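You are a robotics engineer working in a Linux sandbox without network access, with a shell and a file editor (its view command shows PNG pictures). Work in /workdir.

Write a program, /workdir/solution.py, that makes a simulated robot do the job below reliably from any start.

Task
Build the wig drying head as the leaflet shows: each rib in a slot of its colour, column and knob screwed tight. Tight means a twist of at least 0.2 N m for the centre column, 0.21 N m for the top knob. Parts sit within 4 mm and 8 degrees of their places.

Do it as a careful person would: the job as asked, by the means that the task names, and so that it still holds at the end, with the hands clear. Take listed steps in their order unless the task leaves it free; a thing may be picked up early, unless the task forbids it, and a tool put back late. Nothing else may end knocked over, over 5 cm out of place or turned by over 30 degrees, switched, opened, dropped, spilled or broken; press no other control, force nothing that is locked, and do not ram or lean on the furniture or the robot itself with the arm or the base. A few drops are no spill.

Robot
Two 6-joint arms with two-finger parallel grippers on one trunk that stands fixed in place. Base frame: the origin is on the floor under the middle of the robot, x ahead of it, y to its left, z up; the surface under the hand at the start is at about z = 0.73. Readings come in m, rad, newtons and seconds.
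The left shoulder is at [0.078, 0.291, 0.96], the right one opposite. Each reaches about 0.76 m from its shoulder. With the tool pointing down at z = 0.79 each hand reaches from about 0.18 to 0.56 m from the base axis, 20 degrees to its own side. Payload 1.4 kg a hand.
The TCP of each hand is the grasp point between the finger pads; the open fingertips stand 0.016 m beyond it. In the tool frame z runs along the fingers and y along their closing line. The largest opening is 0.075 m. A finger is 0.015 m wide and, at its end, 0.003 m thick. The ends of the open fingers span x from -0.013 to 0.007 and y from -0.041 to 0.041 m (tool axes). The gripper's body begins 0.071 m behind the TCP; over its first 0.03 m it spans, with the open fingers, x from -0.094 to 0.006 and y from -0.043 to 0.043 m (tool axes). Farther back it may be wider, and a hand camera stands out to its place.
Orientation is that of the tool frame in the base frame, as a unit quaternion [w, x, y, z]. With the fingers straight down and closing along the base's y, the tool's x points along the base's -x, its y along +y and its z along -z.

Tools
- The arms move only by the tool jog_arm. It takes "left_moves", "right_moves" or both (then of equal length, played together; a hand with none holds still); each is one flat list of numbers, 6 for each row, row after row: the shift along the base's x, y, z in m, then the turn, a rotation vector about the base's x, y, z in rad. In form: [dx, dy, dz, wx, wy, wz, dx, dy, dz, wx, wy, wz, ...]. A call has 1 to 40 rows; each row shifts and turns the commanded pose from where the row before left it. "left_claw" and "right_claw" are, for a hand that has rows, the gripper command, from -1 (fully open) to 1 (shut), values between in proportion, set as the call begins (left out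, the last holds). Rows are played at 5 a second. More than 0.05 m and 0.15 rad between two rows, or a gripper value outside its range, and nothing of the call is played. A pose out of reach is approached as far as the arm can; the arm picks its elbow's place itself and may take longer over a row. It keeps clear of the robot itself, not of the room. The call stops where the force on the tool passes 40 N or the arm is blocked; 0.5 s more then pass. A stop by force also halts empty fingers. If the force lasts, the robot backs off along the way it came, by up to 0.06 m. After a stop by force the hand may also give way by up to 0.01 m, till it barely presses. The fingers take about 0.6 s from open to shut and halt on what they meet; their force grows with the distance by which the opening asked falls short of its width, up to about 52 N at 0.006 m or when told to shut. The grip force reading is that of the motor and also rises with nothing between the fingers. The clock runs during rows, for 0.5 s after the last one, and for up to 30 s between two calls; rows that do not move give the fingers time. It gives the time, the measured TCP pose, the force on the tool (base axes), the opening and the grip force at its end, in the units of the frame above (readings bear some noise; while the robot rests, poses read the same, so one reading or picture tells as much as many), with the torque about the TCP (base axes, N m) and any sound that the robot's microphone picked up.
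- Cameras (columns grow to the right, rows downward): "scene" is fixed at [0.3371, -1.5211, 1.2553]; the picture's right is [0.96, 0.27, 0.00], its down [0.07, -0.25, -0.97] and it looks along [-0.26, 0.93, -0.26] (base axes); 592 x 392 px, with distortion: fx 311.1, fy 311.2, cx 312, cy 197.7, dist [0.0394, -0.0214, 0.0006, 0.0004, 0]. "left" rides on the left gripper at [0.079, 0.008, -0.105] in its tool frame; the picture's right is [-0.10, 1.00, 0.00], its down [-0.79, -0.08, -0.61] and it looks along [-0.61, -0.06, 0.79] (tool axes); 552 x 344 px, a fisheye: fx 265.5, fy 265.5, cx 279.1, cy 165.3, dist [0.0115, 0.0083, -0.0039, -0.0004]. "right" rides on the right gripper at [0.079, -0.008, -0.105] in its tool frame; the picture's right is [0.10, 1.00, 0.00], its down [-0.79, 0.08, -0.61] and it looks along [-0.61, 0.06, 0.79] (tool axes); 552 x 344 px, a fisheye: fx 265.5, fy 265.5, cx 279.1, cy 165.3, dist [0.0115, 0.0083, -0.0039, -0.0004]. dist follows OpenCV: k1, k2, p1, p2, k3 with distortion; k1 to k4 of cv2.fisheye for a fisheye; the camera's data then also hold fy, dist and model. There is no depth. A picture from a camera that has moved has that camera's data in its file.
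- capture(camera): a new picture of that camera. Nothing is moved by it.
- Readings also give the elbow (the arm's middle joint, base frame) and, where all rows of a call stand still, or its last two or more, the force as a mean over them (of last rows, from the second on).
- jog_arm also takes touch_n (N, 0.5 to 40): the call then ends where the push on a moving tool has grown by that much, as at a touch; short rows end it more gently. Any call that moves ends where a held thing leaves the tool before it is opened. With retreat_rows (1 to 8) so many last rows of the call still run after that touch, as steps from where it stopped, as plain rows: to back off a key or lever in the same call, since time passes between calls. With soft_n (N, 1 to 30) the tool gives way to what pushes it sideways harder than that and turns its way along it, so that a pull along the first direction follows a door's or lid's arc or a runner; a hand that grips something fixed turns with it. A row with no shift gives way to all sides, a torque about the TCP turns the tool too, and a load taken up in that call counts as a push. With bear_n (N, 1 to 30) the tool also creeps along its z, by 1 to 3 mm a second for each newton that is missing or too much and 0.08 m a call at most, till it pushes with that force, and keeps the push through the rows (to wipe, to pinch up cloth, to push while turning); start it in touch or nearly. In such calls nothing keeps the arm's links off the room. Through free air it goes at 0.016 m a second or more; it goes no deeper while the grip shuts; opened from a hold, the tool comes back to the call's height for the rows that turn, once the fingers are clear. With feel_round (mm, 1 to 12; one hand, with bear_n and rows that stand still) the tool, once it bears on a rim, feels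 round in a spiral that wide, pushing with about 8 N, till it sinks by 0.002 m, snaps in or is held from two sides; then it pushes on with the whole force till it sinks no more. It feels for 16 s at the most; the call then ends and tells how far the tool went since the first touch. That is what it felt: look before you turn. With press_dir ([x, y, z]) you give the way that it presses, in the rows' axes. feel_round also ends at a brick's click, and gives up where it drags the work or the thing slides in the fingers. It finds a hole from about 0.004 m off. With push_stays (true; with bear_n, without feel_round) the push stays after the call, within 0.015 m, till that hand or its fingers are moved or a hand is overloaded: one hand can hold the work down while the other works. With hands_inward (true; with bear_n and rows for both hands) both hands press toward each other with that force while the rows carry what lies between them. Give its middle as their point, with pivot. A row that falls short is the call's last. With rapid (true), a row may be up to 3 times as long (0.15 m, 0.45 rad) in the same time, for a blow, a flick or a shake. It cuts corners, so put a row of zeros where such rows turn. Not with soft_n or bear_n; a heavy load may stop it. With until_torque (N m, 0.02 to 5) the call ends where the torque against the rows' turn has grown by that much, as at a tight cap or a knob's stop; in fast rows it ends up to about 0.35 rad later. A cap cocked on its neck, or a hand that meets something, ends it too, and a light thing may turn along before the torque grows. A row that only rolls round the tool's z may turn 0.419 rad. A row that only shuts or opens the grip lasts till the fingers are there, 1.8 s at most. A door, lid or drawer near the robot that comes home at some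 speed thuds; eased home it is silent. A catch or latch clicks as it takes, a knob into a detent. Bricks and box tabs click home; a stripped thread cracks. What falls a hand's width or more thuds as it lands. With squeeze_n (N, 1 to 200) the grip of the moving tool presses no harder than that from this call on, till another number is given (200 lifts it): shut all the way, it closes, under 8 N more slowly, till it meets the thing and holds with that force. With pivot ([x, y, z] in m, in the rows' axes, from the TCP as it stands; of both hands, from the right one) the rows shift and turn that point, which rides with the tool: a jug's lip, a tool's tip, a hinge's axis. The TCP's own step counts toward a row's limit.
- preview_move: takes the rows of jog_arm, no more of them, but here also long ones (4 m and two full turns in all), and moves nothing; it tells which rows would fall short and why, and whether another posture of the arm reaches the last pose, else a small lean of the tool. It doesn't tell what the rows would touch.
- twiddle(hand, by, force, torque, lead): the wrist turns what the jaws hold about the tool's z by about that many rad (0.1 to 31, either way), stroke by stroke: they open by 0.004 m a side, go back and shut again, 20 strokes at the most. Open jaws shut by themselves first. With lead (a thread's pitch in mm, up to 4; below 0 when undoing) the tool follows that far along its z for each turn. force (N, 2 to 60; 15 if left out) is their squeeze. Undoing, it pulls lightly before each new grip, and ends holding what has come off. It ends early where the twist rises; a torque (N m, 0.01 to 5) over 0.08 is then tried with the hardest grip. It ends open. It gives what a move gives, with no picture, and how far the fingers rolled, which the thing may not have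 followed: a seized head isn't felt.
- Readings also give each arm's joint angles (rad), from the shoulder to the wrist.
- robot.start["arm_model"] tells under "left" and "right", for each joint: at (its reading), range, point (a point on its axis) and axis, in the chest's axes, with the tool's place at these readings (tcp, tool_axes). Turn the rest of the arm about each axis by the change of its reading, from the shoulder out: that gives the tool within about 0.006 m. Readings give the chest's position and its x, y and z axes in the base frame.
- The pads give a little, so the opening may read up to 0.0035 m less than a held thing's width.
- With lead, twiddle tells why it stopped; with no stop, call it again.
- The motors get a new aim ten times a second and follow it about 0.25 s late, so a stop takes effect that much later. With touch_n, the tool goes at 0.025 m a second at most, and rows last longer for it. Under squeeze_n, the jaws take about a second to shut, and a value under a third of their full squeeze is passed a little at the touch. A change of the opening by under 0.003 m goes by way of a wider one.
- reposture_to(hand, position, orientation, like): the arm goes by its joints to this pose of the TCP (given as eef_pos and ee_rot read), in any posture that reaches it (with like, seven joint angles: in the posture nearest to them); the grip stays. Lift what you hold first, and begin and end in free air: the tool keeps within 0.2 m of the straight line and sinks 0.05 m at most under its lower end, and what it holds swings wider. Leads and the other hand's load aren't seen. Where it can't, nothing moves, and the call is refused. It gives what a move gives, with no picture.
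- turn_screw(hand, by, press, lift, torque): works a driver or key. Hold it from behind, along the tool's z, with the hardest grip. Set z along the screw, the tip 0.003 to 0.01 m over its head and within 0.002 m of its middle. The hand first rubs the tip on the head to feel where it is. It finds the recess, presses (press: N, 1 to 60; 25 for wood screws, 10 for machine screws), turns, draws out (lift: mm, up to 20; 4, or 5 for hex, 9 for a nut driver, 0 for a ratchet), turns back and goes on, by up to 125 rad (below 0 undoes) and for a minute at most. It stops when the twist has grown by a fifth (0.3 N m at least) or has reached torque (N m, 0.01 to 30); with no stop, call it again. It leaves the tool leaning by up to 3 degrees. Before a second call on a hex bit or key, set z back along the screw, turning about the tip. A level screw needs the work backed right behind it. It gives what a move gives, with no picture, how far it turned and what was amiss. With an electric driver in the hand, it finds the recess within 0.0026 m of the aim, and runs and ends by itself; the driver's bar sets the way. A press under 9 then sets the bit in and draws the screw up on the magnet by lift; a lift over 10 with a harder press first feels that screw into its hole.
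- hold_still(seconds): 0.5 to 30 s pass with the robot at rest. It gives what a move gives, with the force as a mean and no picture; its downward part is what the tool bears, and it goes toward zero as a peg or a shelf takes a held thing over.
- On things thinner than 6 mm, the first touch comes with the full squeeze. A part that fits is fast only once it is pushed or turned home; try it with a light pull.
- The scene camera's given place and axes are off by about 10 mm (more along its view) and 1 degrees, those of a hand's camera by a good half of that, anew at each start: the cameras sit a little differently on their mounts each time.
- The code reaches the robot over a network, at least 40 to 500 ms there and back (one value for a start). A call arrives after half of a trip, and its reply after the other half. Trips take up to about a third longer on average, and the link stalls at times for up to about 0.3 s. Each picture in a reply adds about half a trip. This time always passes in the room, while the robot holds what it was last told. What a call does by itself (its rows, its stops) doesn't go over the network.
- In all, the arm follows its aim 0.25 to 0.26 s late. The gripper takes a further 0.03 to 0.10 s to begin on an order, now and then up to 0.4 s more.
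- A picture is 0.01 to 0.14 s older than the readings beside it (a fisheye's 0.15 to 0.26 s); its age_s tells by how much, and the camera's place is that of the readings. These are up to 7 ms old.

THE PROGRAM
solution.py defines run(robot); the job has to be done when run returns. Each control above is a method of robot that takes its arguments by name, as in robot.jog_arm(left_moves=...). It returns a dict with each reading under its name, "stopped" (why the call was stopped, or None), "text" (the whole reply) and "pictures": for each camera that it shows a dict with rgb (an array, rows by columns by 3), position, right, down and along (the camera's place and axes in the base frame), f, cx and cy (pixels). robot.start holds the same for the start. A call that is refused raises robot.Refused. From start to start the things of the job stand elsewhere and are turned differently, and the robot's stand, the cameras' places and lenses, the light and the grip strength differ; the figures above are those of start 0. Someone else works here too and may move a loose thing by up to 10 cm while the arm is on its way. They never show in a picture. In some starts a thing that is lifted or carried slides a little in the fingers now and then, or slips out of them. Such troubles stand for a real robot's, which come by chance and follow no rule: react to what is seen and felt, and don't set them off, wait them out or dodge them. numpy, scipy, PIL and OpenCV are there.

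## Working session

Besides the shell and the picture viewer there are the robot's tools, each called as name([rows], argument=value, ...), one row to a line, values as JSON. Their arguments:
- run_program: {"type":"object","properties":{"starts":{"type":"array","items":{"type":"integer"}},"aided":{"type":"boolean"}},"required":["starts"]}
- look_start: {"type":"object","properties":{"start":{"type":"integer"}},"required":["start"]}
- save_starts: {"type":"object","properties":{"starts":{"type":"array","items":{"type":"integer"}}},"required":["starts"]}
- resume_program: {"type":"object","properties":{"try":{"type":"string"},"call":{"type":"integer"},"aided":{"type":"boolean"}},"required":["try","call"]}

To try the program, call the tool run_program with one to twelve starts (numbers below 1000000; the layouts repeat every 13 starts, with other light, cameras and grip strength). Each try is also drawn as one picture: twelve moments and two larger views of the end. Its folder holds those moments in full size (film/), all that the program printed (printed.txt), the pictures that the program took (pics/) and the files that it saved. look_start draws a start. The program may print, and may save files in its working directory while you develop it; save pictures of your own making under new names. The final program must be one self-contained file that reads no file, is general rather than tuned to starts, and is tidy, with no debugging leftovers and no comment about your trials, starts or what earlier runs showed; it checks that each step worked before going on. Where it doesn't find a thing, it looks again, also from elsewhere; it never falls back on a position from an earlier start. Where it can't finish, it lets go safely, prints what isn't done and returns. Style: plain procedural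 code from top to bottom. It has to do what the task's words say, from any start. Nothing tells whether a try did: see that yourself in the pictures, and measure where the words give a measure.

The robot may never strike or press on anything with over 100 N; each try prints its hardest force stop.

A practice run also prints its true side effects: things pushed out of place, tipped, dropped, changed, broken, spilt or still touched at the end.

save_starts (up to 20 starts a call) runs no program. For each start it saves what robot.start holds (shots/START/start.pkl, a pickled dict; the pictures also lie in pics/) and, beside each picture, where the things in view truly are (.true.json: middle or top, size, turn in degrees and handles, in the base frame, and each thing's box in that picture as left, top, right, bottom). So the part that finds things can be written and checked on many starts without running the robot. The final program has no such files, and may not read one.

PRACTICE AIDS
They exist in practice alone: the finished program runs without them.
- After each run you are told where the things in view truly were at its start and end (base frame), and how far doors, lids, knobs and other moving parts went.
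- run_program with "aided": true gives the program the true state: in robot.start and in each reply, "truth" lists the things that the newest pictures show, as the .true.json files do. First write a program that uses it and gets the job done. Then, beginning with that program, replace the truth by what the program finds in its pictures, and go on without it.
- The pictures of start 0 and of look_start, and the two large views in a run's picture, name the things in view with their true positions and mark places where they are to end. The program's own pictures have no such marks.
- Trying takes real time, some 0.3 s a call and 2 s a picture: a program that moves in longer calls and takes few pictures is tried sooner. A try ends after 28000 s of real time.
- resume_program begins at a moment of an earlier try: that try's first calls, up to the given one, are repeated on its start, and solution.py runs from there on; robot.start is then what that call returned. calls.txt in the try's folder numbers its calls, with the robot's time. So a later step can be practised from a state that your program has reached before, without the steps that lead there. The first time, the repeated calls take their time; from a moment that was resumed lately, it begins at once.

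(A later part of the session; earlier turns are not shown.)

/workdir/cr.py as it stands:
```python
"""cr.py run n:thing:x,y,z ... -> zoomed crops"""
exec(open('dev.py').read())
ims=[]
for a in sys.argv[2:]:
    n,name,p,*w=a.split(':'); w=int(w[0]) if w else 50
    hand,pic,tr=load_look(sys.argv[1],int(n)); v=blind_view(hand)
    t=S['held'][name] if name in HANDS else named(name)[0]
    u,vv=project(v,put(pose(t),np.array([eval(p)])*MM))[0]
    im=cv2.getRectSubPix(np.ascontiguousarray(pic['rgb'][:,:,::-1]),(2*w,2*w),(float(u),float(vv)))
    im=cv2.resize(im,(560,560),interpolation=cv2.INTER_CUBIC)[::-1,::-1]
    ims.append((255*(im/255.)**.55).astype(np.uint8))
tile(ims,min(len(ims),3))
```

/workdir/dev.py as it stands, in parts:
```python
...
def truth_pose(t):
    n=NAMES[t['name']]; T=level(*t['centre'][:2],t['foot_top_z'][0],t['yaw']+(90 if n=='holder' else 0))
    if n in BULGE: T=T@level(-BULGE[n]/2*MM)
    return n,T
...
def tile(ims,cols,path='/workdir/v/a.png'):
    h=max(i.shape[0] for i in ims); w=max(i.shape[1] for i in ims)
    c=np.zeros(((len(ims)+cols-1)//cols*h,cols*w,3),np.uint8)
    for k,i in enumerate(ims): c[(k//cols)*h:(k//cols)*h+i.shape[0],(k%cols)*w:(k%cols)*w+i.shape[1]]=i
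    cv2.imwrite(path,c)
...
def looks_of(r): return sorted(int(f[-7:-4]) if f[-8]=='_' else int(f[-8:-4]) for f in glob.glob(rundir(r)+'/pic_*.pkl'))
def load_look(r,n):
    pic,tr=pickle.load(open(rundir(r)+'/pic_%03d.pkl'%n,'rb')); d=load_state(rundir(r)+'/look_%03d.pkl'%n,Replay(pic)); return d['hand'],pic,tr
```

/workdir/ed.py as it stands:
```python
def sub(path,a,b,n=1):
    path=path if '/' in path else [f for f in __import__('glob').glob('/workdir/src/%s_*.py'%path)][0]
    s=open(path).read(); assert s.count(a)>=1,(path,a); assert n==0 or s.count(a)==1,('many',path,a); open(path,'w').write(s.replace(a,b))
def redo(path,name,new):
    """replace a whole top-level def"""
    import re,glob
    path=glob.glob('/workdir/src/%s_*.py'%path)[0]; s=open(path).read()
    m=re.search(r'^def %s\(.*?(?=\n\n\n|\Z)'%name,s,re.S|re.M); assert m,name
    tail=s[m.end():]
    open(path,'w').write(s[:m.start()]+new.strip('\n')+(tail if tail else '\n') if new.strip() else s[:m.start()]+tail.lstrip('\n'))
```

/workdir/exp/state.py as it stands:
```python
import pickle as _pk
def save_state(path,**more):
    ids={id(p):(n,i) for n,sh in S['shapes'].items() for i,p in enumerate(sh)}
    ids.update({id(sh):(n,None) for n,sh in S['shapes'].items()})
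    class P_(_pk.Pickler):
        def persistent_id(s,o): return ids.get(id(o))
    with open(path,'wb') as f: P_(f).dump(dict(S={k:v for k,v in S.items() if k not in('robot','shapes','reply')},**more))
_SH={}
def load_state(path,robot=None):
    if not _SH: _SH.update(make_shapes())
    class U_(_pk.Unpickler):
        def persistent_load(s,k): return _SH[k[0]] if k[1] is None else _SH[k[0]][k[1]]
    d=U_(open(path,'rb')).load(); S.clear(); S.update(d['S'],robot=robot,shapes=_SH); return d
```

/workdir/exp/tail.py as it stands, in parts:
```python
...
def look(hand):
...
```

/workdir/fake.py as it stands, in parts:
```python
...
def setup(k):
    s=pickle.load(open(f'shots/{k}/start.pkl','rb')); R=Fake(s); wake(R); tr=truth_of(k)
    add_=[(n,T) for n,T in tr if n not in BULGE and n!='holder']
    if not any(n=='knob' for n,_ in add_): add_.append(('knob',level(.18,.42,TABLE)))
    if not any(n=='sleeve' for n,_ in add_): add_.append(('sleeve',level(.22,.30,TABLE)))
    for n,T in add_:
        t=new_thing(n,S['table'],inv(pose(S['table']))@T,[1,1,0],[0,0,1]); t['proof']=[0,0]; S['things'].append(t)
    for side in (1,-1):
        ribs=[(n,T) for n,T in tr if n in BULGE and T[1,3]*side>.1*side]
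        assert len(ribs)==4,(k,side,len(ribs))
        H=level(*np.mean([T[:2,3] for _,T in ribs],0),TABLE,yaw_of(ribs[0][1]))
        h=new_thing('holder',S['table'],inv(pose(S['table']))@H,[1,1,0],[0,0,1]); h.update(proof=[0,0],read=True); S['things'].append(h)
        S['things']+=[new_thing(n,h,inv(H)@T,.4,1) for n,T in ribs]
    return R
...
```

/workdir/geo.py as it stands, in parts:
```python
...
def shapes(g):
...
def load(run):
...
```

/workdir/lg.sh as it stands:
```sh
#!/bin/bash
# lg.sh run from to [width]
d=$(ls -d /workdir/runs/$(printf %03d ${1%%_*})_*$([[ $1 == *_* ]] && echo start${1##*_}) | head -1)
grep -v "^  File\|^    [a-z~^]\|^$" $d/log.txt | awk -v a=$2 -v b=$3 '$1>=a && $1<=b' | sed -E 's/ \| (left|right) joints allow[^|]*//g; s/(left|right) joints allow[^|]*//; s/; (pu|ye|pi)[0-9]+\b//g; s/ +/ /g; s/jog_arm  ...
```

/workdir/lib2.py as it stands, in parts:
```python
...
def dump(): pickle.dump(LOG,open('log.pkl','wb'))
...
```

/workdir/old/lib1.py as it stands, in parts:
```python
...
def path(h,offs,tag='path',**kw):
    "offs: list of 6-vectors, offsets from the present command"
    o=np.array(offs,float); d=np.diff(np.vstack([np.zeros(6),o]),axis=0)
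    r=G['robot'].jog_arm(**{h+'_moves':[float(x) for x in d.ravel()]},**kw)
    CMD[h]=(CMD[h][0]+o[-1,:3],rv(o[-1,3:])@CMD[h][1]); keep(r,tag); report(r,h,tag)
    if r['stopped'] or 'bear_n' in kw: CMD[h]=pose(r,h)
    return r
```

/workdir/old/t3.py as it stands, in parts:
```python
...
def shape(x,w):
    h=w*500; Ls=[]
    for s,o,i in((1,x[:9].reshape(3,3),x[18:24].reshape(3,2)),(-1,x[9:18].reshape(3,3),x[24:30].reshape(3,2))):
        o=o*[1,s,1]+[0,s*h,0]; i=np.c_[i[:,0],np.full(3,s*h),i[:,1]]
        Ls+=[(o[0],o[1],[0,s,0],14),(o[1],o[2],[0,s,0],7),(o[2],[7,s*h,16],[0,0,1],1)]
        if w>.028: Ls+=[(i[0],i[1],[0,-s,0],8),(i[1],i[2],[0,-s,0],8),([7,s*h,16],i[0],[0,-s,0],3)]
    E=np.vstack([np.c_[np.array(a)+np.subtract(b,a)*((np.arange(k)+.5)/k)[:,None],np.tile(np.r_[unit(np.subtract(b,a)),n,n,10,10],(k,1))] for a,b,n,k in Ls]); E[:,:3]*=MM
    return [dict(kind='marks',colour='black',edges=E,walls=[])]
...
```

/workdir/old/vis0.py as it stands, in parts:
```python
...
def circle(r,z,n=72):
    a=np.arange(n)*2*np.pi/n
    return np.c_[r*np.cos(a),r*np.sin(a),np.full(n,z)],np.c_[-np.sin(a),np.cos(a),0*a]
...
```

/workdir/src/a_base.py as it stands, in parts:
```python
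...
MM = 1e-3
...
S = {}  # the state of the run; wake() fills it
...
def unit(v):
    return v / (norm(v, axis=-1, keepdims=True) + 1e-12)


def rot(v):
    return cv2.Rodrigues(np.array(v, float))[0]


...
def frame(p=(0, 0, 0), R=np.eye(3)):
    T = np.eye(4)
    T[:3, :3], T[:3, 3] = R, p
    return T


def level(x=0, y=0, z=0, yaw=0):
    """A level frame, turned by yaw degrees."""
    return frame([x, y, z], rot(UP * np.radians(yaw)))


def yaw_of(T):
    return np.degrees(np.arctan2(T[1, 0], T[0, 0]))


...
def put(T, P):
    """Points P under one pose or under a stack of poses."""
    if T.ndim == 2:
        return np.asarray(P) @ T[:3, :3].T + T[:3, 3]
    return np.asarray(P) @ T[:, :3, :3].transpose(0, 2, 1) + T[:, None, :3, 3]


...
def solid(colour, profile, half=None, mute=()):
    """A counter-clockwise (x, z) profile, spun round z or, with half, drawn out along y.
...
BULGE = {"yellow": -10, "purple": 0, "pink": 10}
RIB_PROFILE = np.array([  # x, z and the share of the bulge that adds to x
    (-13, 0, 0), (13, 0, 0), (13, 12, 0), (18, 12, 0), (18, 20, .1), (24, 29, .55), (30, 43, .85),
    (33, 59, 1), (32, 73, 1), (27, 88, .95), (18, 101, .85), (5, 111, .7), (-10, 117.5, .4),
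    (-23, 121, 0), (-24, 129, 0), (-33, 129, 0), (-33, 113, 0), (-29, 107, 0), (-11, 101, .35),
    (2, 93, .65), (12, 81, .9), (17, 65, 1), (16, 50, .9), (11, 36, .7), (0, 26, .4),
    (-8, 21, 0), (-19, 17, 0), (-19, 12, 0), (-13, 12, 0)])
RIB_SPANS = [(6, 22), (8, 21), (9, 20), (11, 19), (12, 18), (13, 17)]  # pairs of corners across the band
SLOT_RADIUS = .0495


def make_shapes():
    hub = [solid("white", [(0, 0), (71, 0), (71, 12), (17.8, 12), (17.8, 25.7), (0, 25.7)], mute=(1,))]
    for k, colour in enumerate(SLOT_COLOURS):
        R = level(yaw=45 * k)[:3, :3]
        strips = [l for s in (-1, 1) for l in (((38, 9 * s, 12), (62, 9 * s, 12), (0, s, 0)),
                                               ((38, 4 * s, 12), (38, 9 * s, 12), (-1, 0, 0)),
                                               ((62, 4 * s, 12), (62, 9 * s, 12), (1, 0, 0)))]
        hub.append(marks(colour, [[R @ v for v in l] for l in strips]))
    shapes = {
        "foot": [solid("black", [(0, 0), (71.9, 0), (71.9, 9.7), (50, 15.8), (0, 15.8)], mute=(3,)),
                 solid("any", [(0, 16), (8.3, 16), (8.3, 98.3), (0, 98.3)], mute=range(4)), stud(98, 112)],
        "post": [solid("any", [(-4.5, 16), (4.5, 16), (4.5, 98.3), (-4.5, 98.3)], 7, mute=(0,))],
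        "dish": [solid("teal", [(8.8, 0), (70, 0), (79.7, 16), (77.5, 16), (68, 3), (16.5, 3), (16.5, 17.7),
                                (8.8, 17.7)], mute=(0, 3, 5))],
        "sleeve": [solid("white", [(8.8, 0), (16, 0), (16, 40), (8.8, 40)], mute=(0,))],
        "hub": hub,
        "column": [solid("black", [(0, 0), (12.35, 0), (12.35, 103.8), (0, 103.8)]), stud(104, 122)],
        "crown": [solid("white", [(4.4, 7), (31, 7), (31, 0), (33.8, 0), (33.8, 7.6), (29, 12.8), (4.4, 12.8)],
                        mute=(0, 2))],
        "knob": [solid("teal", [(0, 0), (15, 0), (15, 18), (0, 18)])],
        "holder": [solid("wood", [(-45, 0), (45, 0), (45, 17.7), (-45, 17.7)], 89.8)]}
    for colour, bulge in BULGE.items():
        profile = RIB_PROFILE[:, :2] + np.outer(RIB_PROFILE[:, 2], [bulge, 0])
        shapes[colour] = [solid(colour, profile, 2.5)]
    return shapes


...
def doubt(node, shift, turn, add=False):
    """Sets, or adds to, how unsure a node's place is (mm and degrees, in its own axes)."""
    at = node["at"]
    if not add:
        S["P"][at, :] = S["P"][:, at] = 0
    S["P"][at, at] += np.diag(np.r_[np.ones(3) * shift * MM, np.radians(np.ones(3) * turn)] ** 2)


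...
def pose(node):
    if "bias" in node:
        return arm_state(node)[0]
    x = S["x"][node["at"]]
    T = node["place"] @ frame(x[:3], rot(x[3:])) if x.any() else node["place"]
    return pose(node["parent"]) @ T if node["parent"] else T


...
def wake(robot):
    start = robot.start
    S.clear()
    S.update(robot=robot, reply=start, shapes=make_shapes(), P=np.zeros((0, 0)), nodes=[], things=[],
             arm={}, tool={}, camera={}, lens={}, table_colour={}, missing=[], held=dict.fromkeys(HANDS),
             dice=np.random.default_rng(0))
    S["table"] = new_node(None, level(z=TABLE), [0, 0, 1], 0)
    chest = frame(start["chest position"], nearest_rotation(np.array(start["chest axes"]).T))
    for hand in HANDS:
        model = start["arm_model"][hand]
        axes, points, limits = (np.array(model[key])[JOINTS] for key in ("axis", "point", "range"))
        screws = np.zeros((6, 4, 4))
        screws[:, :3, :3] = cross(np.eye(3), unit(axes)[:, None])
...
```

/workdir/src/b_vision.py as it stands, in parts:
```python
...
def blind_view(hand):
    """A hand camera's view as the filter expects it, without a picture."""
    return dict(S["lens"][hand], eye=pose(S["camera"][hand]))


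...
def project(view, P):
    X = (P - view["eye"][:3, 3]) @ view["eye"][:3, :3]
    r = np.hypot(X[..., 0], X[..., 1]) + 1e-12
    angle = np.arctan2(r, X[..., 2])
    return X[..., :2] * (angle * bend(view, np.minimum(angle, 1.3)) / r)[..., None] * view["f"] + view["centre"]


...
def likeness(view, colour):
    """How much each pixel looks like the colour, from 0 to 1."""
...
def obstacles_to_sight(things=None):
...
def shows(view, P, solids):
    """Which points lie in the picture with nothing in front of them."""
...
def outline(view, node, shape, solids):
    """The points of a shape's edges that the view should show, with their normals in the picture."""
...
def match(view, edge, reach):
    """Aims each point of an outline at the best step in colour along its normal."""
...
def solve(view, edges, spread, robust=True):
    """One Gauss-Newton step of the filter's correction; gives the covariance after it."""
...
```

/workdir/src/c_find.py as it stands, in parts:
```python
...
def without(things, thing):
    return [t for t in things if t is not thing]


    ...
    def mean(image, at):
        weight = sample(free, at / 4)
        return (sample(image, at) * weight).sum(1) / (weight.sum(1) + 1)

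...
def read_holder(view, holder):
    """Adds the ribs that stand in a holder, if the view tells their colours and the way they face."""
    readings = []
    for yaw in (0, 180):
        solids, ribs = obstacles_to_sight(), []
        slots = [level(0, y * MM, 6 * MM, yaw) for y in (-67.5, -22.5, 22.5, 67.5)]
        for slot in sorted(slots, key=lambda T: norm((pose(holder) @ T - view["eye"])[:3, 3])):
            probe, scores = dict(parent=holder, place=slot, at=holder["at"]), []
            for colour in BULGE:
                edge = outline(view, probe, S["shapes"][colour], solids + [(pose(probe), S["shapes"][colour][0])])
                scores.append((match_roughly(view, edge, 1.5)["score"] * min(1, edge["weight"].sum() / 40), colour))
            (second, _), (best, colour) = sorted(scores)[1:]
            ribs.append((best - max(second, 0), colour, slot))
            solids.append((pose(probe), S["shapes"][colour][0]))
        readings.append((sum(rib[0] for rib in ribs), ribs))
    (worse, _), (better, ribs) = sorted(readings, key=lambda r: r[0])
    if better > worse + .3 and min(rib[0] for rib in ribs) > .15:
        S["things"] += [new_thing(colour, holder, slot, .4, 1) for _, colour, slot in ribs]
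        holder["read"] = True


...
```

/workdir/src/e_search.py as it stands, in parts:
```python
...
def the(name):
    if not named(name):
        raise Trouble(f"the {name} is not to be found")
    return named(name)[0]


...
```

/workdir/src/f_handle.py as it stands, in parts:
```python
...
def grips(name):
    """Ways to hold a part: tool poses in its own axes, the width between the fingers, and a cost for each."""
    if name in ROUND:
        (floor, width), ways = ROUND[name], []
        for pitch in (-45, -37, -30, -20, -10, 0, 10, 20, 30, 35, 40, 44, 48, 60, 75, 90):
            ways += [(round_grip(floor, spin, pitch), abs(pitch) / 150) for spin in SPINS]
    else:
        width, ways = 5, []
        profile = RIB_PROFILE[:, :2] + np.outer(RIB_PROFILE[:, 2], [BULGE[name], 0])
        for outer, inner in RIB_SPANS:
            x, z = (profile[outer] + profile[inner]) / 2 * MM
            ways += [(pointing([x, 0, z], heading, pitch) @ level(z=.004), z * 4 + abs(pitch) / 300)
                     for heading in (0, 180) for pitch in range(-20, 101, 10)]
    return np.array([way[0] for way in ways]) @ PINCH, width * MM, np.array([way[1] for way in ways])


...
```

View /workdir/v/a.png

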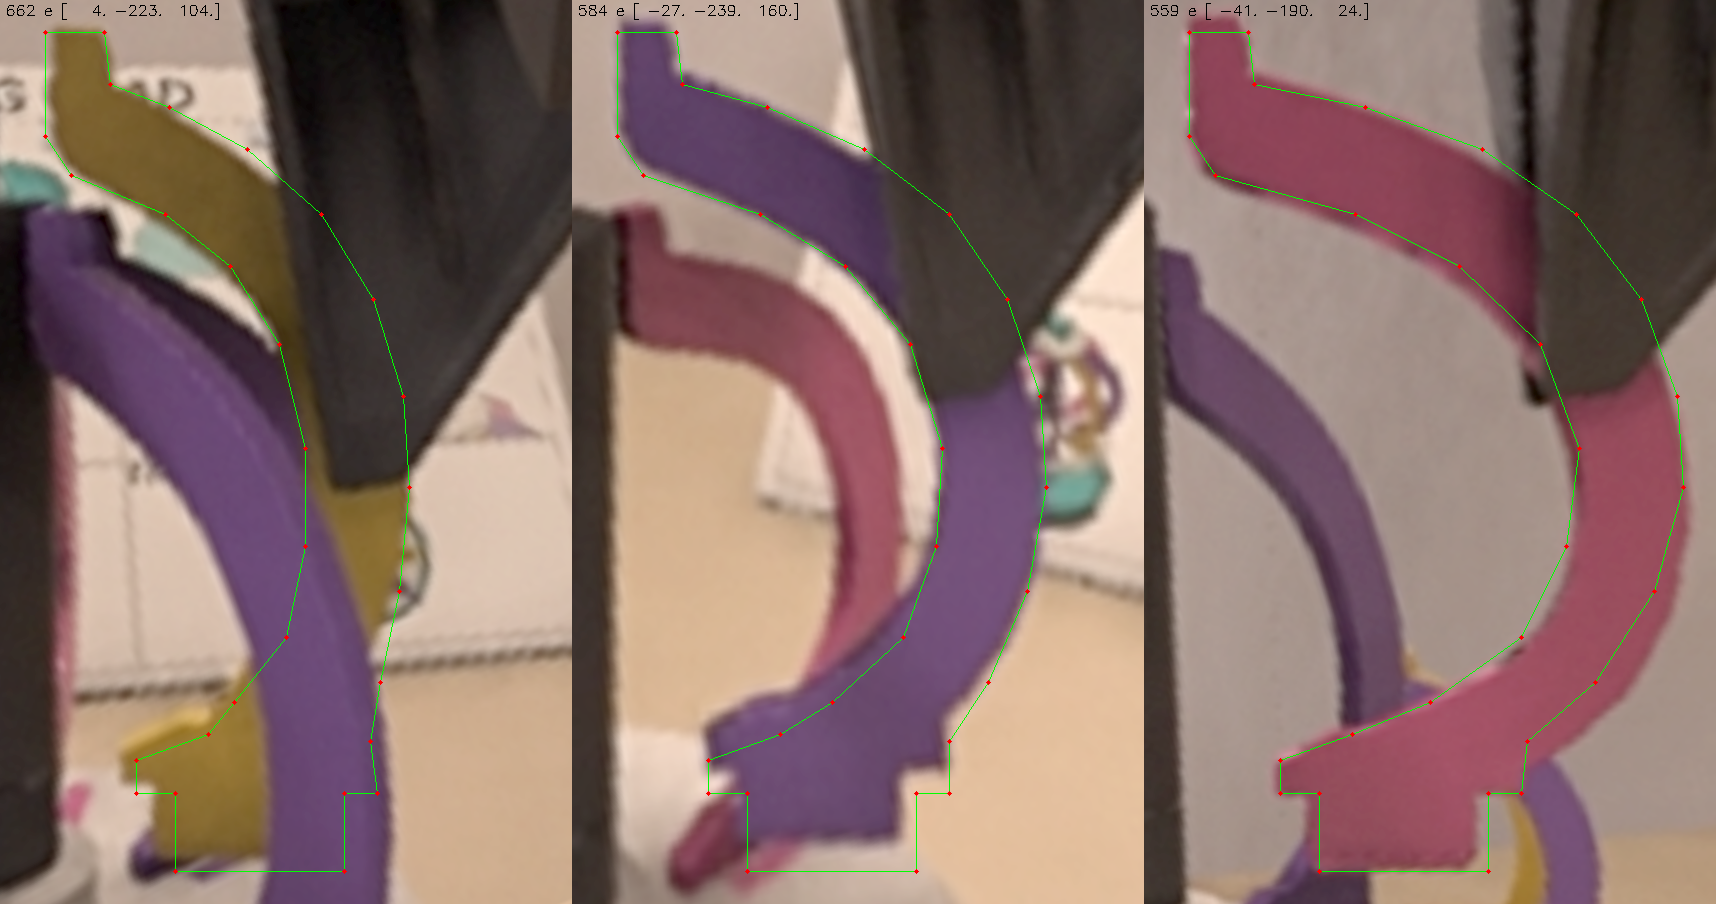

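```bash
cd /workdir; cat > r3.py <<'EOF'
exec(open('dev.py').read())
from scipy.optimize import least_squares
from scipy.sparse import lil_matrix
# collect views
V=[]
if os.path.exists('/tmp/V.pkl'): V=pickle.load(open('/tmp/V.pkl','rb'))
else:
  for r in ['28_9','28_1']:
    for n in looks_of(r):
        hand,pic,tr=load_look(r,n)
        if hand not in S['table_colour']: continue
        v=blind_view(hand); sol=obstacles_to_sight(); cand=[]
        for i,t in enumerate(S['things']):
            if t['name'] in BULGE:
                T=pose(t); e=put(inv(T),v['eye'][:3,3])-[0,0,.065]; d=norm(e)
                if d>.3 or abs(e[1])/d<.5: continue
                P=t['shape'][0]['edges']; P=P[P[:,1]*e[1]>1e-5][:,:3]+[0,np.sign(e[1])*.001,0]
                if shows(v,put(T,P),sol).mean()>.55 and not any(w['name']==t['name'] and norm(w['e']-e)<.012 and w['par']==t['parent'].get('name') for w in V): cand.append((t,e))
        if not cand: continue
        v=look(hand)
        for t,e in cand:
            likeness(v,t['name'])
            V.append(dict(n=(r,n),name=t['name'],par=t['parent'].get('name'),e=e,T=pose(t),view={k:v[k] for k in ('hand','f','k','centre','size','eye','light',t['name'])},
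                 solids=obstacles_to_sight(without(S['things'],t))))
  for w in V: w['solids']=[(T,{k:p[k] for k in p if k!='edges'}) for T,p in w['solids']]
  pickle.dump(V,open('/tmp/V.pkl','wb'))
print(len(V),[(c,p,sum(w['name']==c and w['par']==p for w in V)) for c in BULGE for p in ('fingers','hub','holder')])
EOF
time python3 r3.py; ls -la /tmp/V.pkl
```

```text
50 [('yellow', 'fingers', 5), ('yellow', 'hub', 1), ('yellow', 'holder', 2), ('purple', 'fingers', 8), ('purple', 'hub', 10), ('purple', 'holder', 12), ('pink', 'fingers', 3), ('pink', 'hub', 7), ('pink', 'holder', 2)]
-rw-r--r-- 1 agent agent 143655017 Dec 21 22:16 /tmp/V.pkl
real	0m57.647s
user	0m53.573s
sys	0m1.684s
```

```bash
cd /workdir; cat > r4.py <<'EOF'
exec(open('dev.py').read())
from scipy.optimize import least_squares
from scipy.sparse import lil_matrix
V=pickle.load(open('/tmp/V.pkl','rb')); S['x']=np.zeros(6)
P0=np.array([(-11.5,0,0),(11.5,0,0),(13,1.5,0),(13,11.3,0),(18,11.3,0),(18.3,16,.1),(22,23,.45),(27,31,.75),(30.5,40,.95),(32.5,50,1),(33,60,1),(32,71,1),(29,82,1),(23.5,92,.95),(16,101,.85),(7,108.5,.7),(-3,114,.5),(-13,118,.25),(-23.5,121,0),(-24,129,0),(-33,129,0),(-33,113,0),(-29,106.5,0),
 (-20,103.5,.15),(-10,99,.35),(-1,94,.6),(7,87,.8),(13,78,.93),(16.5,68,1),(17.5,58,1),(16,48,.95),(12.5,38,.85),(7,30,.6),(-1,23.5,.35),(-9,20.5,0),(-18,16.5,0),(-18,11.3,0),(-13,11.3,0),(-13,1.5,0)],float)
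P=P0.copy(); N=len(P)
for w in V: w['d']=np.zeros(7)
def T_of(w,d): return w['T']@frame([0,0,.065])@frame(d[:3]*MM,rot(np.radians(d[3:6])))@frame([0,0,-.065])
def prof(P,name): return P[:,:2]+np.outer(P[:,2],[BULGE[name],0])
def gather(reach):
    for w in V:
        o=prof(P,w['name']); sh=[solid(w['name'],o,2.5)]; node=dict(parent=None,place=T_of(w,w['d']),at=slice(0,6))
        e=outline(w['view'],node,sh,w['solids']+[(node['place'],sh[0])]); match(w['view'],e,reach)
        k=(np.abs(e['P'][:,1])>.0024)&~e['crease']&(e['good']>.25)
        p=e['P'][k][:,[0,2]]/MM; a=o[None]; s=(np.roll(o,-1,0)-o)[None]; t=(((p[:,None]-a)*s).sum(2)/(s*s).sum(2)).clip(0,1)
        side=norm(p[:,None]-a-t[...,None]*s,axis=2).argmin(1)
        w['obs']=dict(side=side,t=t[np.arange(len(side)),side],y=e['P'][k,1]/MM,hit=e['hit'][k],n=e['normal'][k],w=np.sqrt(e['good'][k]*e['weight'][k]))
def res_view(w,P,d):
    o=prof(P,w['name']); b=w['obs']; p=o[b['side']]+(o[(b['side']+1)%N]-o[b['side']])*b['t'][:,None]
    uv=project(w['view'],put(T_of(w,d),np.c_[p[:,0],b['y'],p[:,1]]*MM)); r=(((uv-b['hit'])*b['n']).sum(1)+d[6])*b['w']/.4
    return np.r_[np.sign(r)*np.sqrt(2*np.log1p(r*r/2)),d/[4,3,4,2,3,2,.15]]
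def res_shape(P):
    r=[(P[0,1])/.02,P[1,1]/.02,(P[2,0]+P[-1,0])/.02,(P[3,0]-P[2,0])/.05,(P[-2,0]-P[-1,0])/.05,(P[0,0]+P[1,0])/.05,(P[2,1]-P[-1,1])/.05,
       (P[3,1]-P[4,1])/.05,(P[-2,1]-P[-3,1])/.05,(P[3,1]-P[-2,1])/.05,(P[19,1]-129)/.15,(P[20,1]-129)/.15,(P[10,0]-P[20,0]-66)/.4,(P[2,1]-1.5)/.3,(P[2,0]-P[1,0]-1.5)/.3]
    fixed=[0,1,2,3,4,18,19,20,21,N-4,N-3,N-2,N-1]
    sg=np.tile([3,3,.3],(N,1)).astype(float); sg[[0,1,2,3,4,19,20,N-3,N-2,N-1],2]=.001
    tan=unit(np.roll(P0[:,:2],-1,0)-np.roll(P0[:,:2],1,0))
    return np.r_[r,((P-P0)/sg).ravel(),np.delete(((P-P0)[:,:2]*tan).sum(1)/.7,fixed+[5,22,N-5])]
for reach in (6,5,4,3,2.5,2,2):
    gather(reach)
    def f(x):
        P=x[:3*N].reshape(N,3); return np.concatenate([res_shape(P)]+[res_view(w,P,x[3*N+7*i:3*N+7*i+7]) for i,w in enumerate(V)])
    x=np.r_[P.ravel(),np.concatenate([w['d'] for w in V])]; r=f(x); sp=lil_matrix((len(r),len(x)),dtype=bool); sp[:,:3*N]=True; row=len(res_shape(P))
    for i,w in enumerate(V): m=len(w['obs']['t'])+7; sp[row:row+m,3*N+7*i:3*N+7*i+7]=True; row+=m
    from scipy.optimize._numdiff import approx_derivative, group_columns
    grp=np.r_[np.arange(3*N),3*N+np.tile(np.arange(7),len(V))]
    for it in range(3):
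        J=approx_derivative(f,x,method='2-point',abs_step=1e-4,sparsity=(sp.tocsr(),grp)).toarray(); r=f(x)
        x=x-np.linalg.solve(J.T@J+np.eye(len(x))*.05,J.T@r)
    P=x[:3*N].reshape(N,3)
    for i,w in enumerate(V): w['d']=x[3*N+7*i:3*N+7*i+7]
    print(reach,len(r),'rms',f(x).std(),'swell',np.mean([w['d'][6] for w in V]),flush=True)
print([tuple(map(float,(round(a,1),round(b,1),round(c,2)))) for a,b,c in P]); np.save('/tmp/P.npy',P)
print(np.sqrt(np.diag(inv(J.T@J)))[:3*N].reshape(N,3).max(0))
ims=[]
for name in BULGE:
    sc=6.5; X,Z=np.meshgrid(np.arange(-40,48,1/sc),np.arange(134,-5,-1/sc)); acc=0; wt=1e-6
    for w in V:
        if w['name']!=name: continue
        T=T_of(w,w['d']); W=put(T,np.stack([X,0*X+2.5*np.sign(w['e'][1]),Z],-1).reshape(-1,3)*MM)
        uv=project(w['view'],W).reshape(*X.shape,2).astype(np.float32)
        vis=shows(w['view'],W.reshape(*X.shape,3)[::8,::8].reshape(-1,3),w['solids']).reshape(X[::8,::8].shape).astype(np.float32)
        vis=cv2.resize(cv2.erode(vis,np.ones((3,3))),X.shape[::-1])*(abs(w['e'][1])/norm(w['e']))**8/norm(w['e'])**3
        acc=acc+cv2.remap(w['view'][name],uv,None,cv2.INTER_CUBIC)*vis; wt=wt+vis
    im=cv2.cvtColor((255*(acc/wt).clip(0,1)).astype(np.uint8),cv2.COLOR_GRAY2BGR); o=prof(P,name); p=(np.c_[o[:,0]+40,134-o[:,1]]*sc).round().astype(np.int32)
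    cv2.polylines(im,[p],True,(0,200,0),1)
    for q in p: cv2.circle(im,tuple(map(int,q)),2,(0,0,255),-1)
    ims.append(im)
cv2.imwrite('v/a.png',np.hstack(ims))
EOF
time python3 r4.py
```

```text
6 5013 rms 0.7953554411317777 swell -0.004153313635711835
5 4981 rms 0.660216918902574 swell -0.009046380476769382
4 4996 rms 0.6188378019762071 swell -0.00823731100043239
3 5030 rms 0.5900863008055489 swell -0.00849376718937215
2.5 5011 rms 0.5786116056739332 swell -0.009105617684207389
2 5015 rms 0.5586079207291667 swell -0.010545679855716267
2 5029 rms 0.5614995441061532 swell -0.0106070047263125
[(-11.2, 0.0, 0.0), (11.2, 0.0, -0.0), (13.1, 1.9, -0.0), (13.1, 11.7, -0.0), (20.0, 11.7, -0.0), (20.1, 15.5, -0.0), (20.6, 21.0, 0.83), (27.9, 30.0, 0.96), (32.3, 39.7, 0.99), (34.5, 49.8, 1.0), (34.8, 59.6, 0.96), (33.3, 70.1, 0.95), (29.6, 81.7, 0.88), (23.9, 91.5, 0.82), (15.8, 100.8, 0.71), (6.8, 107.9, 0.6), (-3.0, 113.3, 0.46), (-13.2, 117.7, 0.22), (-22.4, 121.0, 0.0), (-24.5, 129.0, -0.0), (-31.8, 129.0, 0.0), (-31.8, 111.7, 0.02), (-28.8, 106.7, -0.0), (-20.0, 103.1, 0.2), (-10.0, 98.8, 0.43), (-0.9, 93.8, 0.62), (7.0, 87.2, 0.72), (13.5, 78.0, 0.85), (17.5, 67.9, 0.92), (19.0, 57.4, 0.97), (17.9, 47.1, 0.99), (13.6, 37.2, 0.94), (7.6, 30.7, 0.69), (-3.5, 22.0, 0.06), (-9.6, 21.3, -0.0), (-18.3, 16.2, 0.04), (-17.9, 11.7, -0.0), (-13.1, 11.7, 0.0), (-13.1, 1.9, 0.0)]
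[0.62 0.49 0.04]
real	1m23.442s
user	1m21.097s
sys	0m0.993s
```

View /workdir/v/a.png

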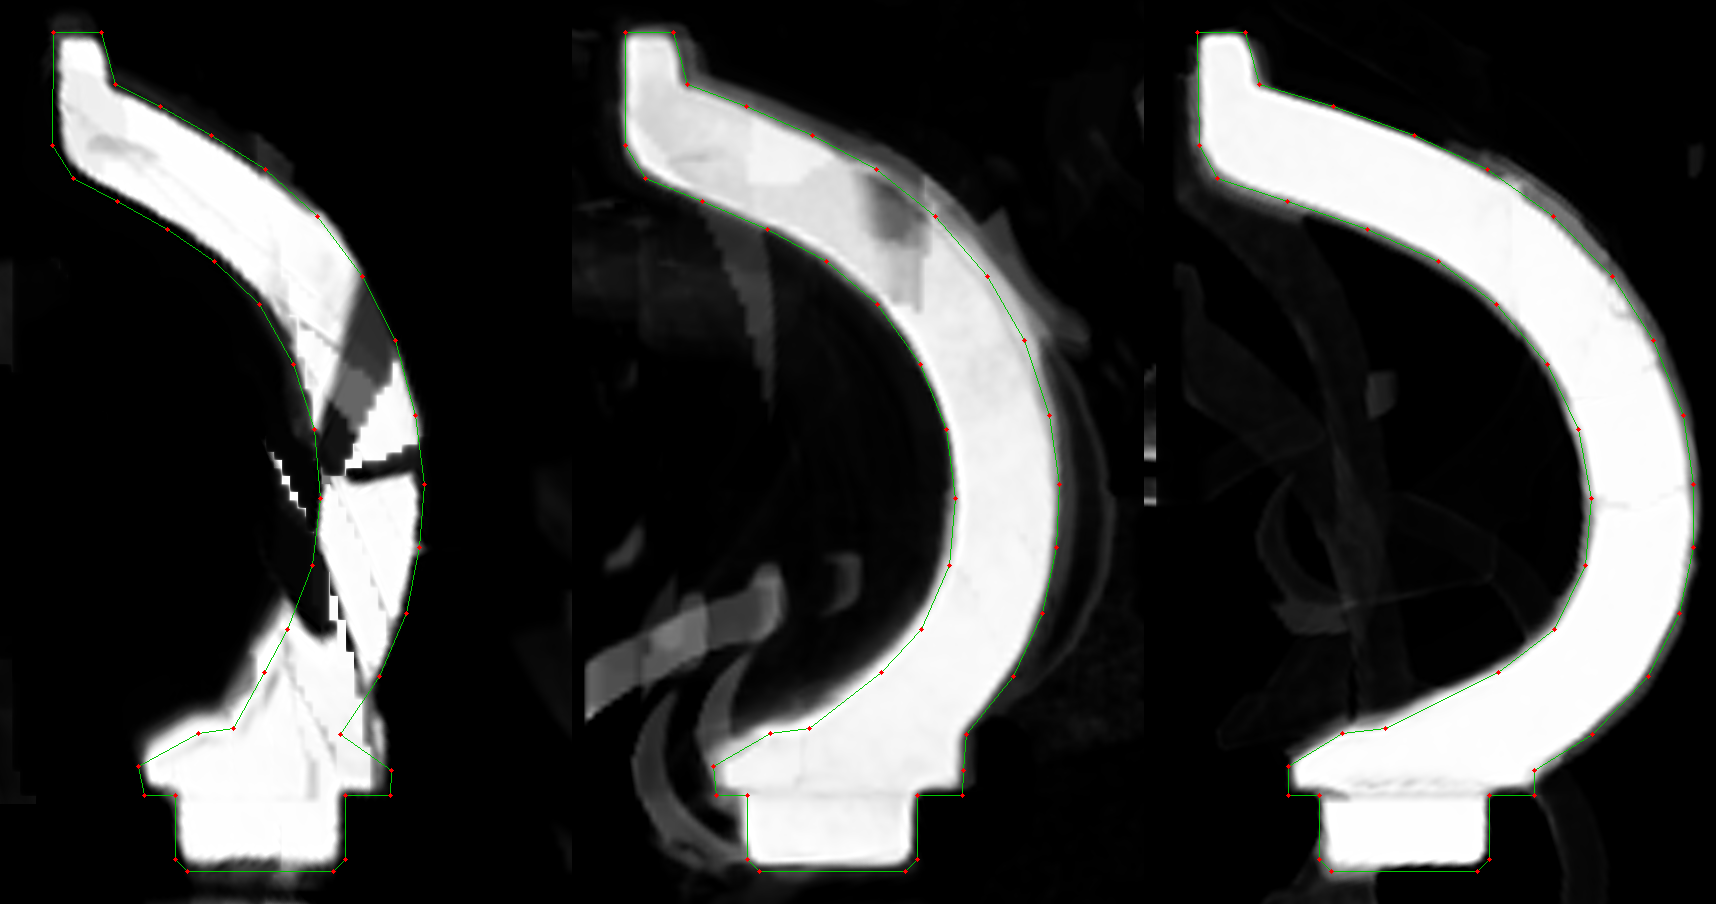

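```bash
cd /workdir; cat > /tmp/e.py <<'EOF'
exec(open('/workdir/ed.py').read())
import re
s=open('/workdir/src/a_base.py').read()
a=s.index('RIB_PROFILE = '); b=s.index('SLOT_RADIUS')
s=s[:a]+'''RIB_PROFILE = np.array([  # x, z and the share of the bulge that adds to x
    (-11.3, 0, 0), (11.3, 0, 0), (13, 1.8, 0), (13, 11.8, 0), (19.5, 11.8, 0), (19.7, 15.5, 0), (20.6, 21, .83),
    (27.9, 30, .96), (32.3, 39.7, 1), (34.4, 49.8, 1), (34.7, 59.6, .96), (33.3, 70.1, .95), (29.6, 81.7, .88),
    (23.9, 91.5, .82), (15.8, 100.8, .71), (6.8, 107.9, .6), (-3, 113.3, .46), (-13.2, 117.7, .22), (-23, 121, 0),
    (-24, 129, 0), (-31.8, 129, 0), (-31.8, 111.7, 0), (-28.8, 106.7, 0), (-20, 103.1, .2), (-10, 98.8, .43),
    (-.9, 93.8, .62), (7, 87.2, .72), (13.5, 78, .85), (17.5, 67.9, .92), (19, 57.4, .97), (17.9, 47.1, 1),
    (13.6, 37.2, .96), (7.2, 30.7, .75), (-4, 22.2, .12), (-9.6, 21.3, 0), (-18.2, 16.2, 0), (-18.2, 11.8, 0),
    (-13, 11.8, 0), (-13, 1.8, 0)])
RIB_SPANS = [(9, 30), (11, 28), (13, 26), (15, 24), (17, 23), (19, 22)]  # pairs of corners across the band
'''+s[b:]
s=s.replace('''def make_shapes():''','''def rib_profile(colour):
    profile = RIB_PROFILE[:, :2] + np.outer(RIB_PROFILE[:, 2], [BULGE[colour], 0])
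    profile[6:8, 0] = profile[6:8, 0].clip(min=19)  # the shoulder stands out beyond a narrow band
    return profile


def make_shapes():''')
s=s.replace('''    for colour, bulge in BULGE.items():
        profile = RIB_PROFILE[:, :2] + np.outer(RIB_PROFILE[:, 2], [bulge, 0])
        shapes[colour] = [solid(colour, profile, 2.5)]
''','''    for colour in BULGE:
        shapes[colour] = [solid(colour, rib_profile(colour), 2.5)]
''')
open('/workdir/src/a_base.py','w').write(s)
sub('f','profile = RIB_PROFILE[:, :2] + np.outer(RIB_PROFILE[:, 2], [BULGE[name], 0])','profile = rib_profile(name)')
EOF
python3 /tmp/e.py; cat > r5.py <<'EOF'
exec(open('dev.py').read())
acc={}
for n in looks_of('28_9'):
    if n<273 or n%3: continue
    hand,pic,tr=load_look('28_9',n); hub=the('hub')
    ribs=[t for t in S['things'] if t['name'] in BULGE and t['parent'].get('name') in('hub','holder')]
    for t in ribs:
        if t['parent'] is hub: t['seat']=level(yaw=45*round(yaw_of(t['place'])/45))@level(SLOT_RADIUS)
        else: t['seat']=level(0,45*(round(t['place'][1,3]/.045-.5)+.5)*MM,.006,180*round(yaw_of(t['place'])/180))
        t['place']=t['seat']; doubt(t,[2,.3,2],[.5,1.5,.5])
    doubt(the('foot'),[2,2,0],[0,0,1],add=True)
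    v=look(hand)
    for t in ribs:
        sd=np.sqrt(np.diag(S['P'][t['at'],t['at']]))
        if (t['support'] or 0)>.6 and sd[0]<.0008:
            g=inv(t['seat'])@t['place']; acc.setdefault((t['parent']['name'],t['name'],round(yaw_of(t['seat']))),[]).append(np.r_[g[:3,3]*1e3,np.degrees(Rotation.from_matrix(g[:3,:3]).as_rotvec()),t['support']])
for k,a in sorted(acc.items()): print(k,len(a),np.median(a,0),np.std(a,0)[[0,2,4]])
EOF
python3 r5.py
```

```text
('holder', 'purple', 0) 2 [-3.92 -0.02 -0.42 -0.09  0.33 -0.02  0.94] [0.05 0.21 0.03]
('holder', 'yellow', 0) 1 [-2.31 -0.07 -0.16 -0.17 -0.37 -0.14  0.93] [0. 0. 0.]
('hub', 'pink', -90) 12 [-0.1  -0.01  0.06 -0.02 -0.03 -0.09  0.95] [0.43 0.2  0.19]
('hub', 'pink', 90) 2 [-0.58  0.03 -0.32 -0.01  0.26  0.3   0.91] [0.   0.03 0.  ]
('hub', 'purple', -135) 19 [-0.63 -0.01 -0.09  0.01  0.09 -0.02  0.96] [0.26 0.39 0.18]
('hub', 'purple', -45) 2 [-0.99 -0.03  0.28  0.    0.5  -0.28  0.85] [0.04 0.11 0.09]
('hub', 'purple', 45) 1 [-0.83  0.02  0.06  0.03  0.3   0.05  0.95] [0. 0. 0.]
('hub', 'purple', 135) 3 [-0.82 -0.02  0.01 -0.04  0.47 -0.06  0.83] [0.07 0.18 0.08]
('hub', 'yellow', -180) 2 [ 0.19  0.    0.2  -0.07 -0.    0.07  0.84] [0.29 0.14 0.11]
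```

```bash
cd /workdir; cat > /tmp/e.py <<'EOF'
exec(open('/workdir/ed.py').read())
sub('a','SLOT_RADIUS = .0495','SLOT_RADIUS = .0491')
sub('c','slots = [level(0, y * MM, 6 * MM, yaw) for','slots = [level(0, y * MM, 6 * MM, yaw) @ level(-4 * MM) for')
sub('./dev.py','level(-BULGE[n]/2*MM)','level((-BULGE[n]/2-1.45)*MM)')
sub('./fake.py',"yaw_of(ribs[0][1]))","yaw_of(ribs[0][1]))@level(.004)")
EOF
python3 /tmp/e.py; python3 cr.py 28_9 90:hub:0,0,25:28 88:hub:0,0,25:28 152:hub:0,0,25:28 103:right:0,0,0:50 119:right:0,0,0:50 21:dish:0,0,17:40 2>&1 | tail -3;  ./lg.sh 28_9 14 24 60
```

```text
                ~~~~~~~~~^^^^^^^^^^^^^^^^^^^^
  File "<string>", line 63, in load_look
FileNotFoundError: [Errno 2] No such file or directory: '/workdir/runs/028_start9/pic_021.pkl'
 14 31 look r fing 95; foot 98 e[ 3 -8 0]; dish 62 e[ 3 -2 -
 14 31 done 0 post clock 31 cpu 17
 14 31 > install dish
 14 31 > pick left dish
 14 31 > close_in left dish
 15 38 l 9 [262.2 151.7 799. ] F [ 1.1 -0.4 1.4] op 49.0 
 16 38 look l fing 71; dish 99 e[ 3 -2 -0]; hold 89 e[ 6 -4 
 17 40 l 2 [254.3 153.9 776.1] F [ 0.7 -0.2 2.2] op 49.0 
 18 40 look l fing 46; foot 100 e[ 3 -8 0]; dish 99 e[ 4 -3 
 19 42 l 2 [250.9 159.4 756.7] F [ 0.5 -0.6 1.7] op 49.0 
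 20 43 l 1 [250.6 156.6 757.6] F [-2.2 1.6 1.2] op 49.0 
 21 44 l 1 [250.6 156.4 757.7] F [-0.9 1. 0.5] op 32.5 
 22 44 l 1 [250.7 156.4 757.8] F [ 1. -0.3 -0.2] op 32.5 
 23 46 l 3 [254.2 154.1 780.3] F [ 1.1 0. -2.2] op 32.5 
 23 46 > mount left dish
 23 46 > rest right
 24 50 r 14 [ 303.1 -315.5 1040.3] F [ 2.2 -0.2 0.2] op 75.1
```

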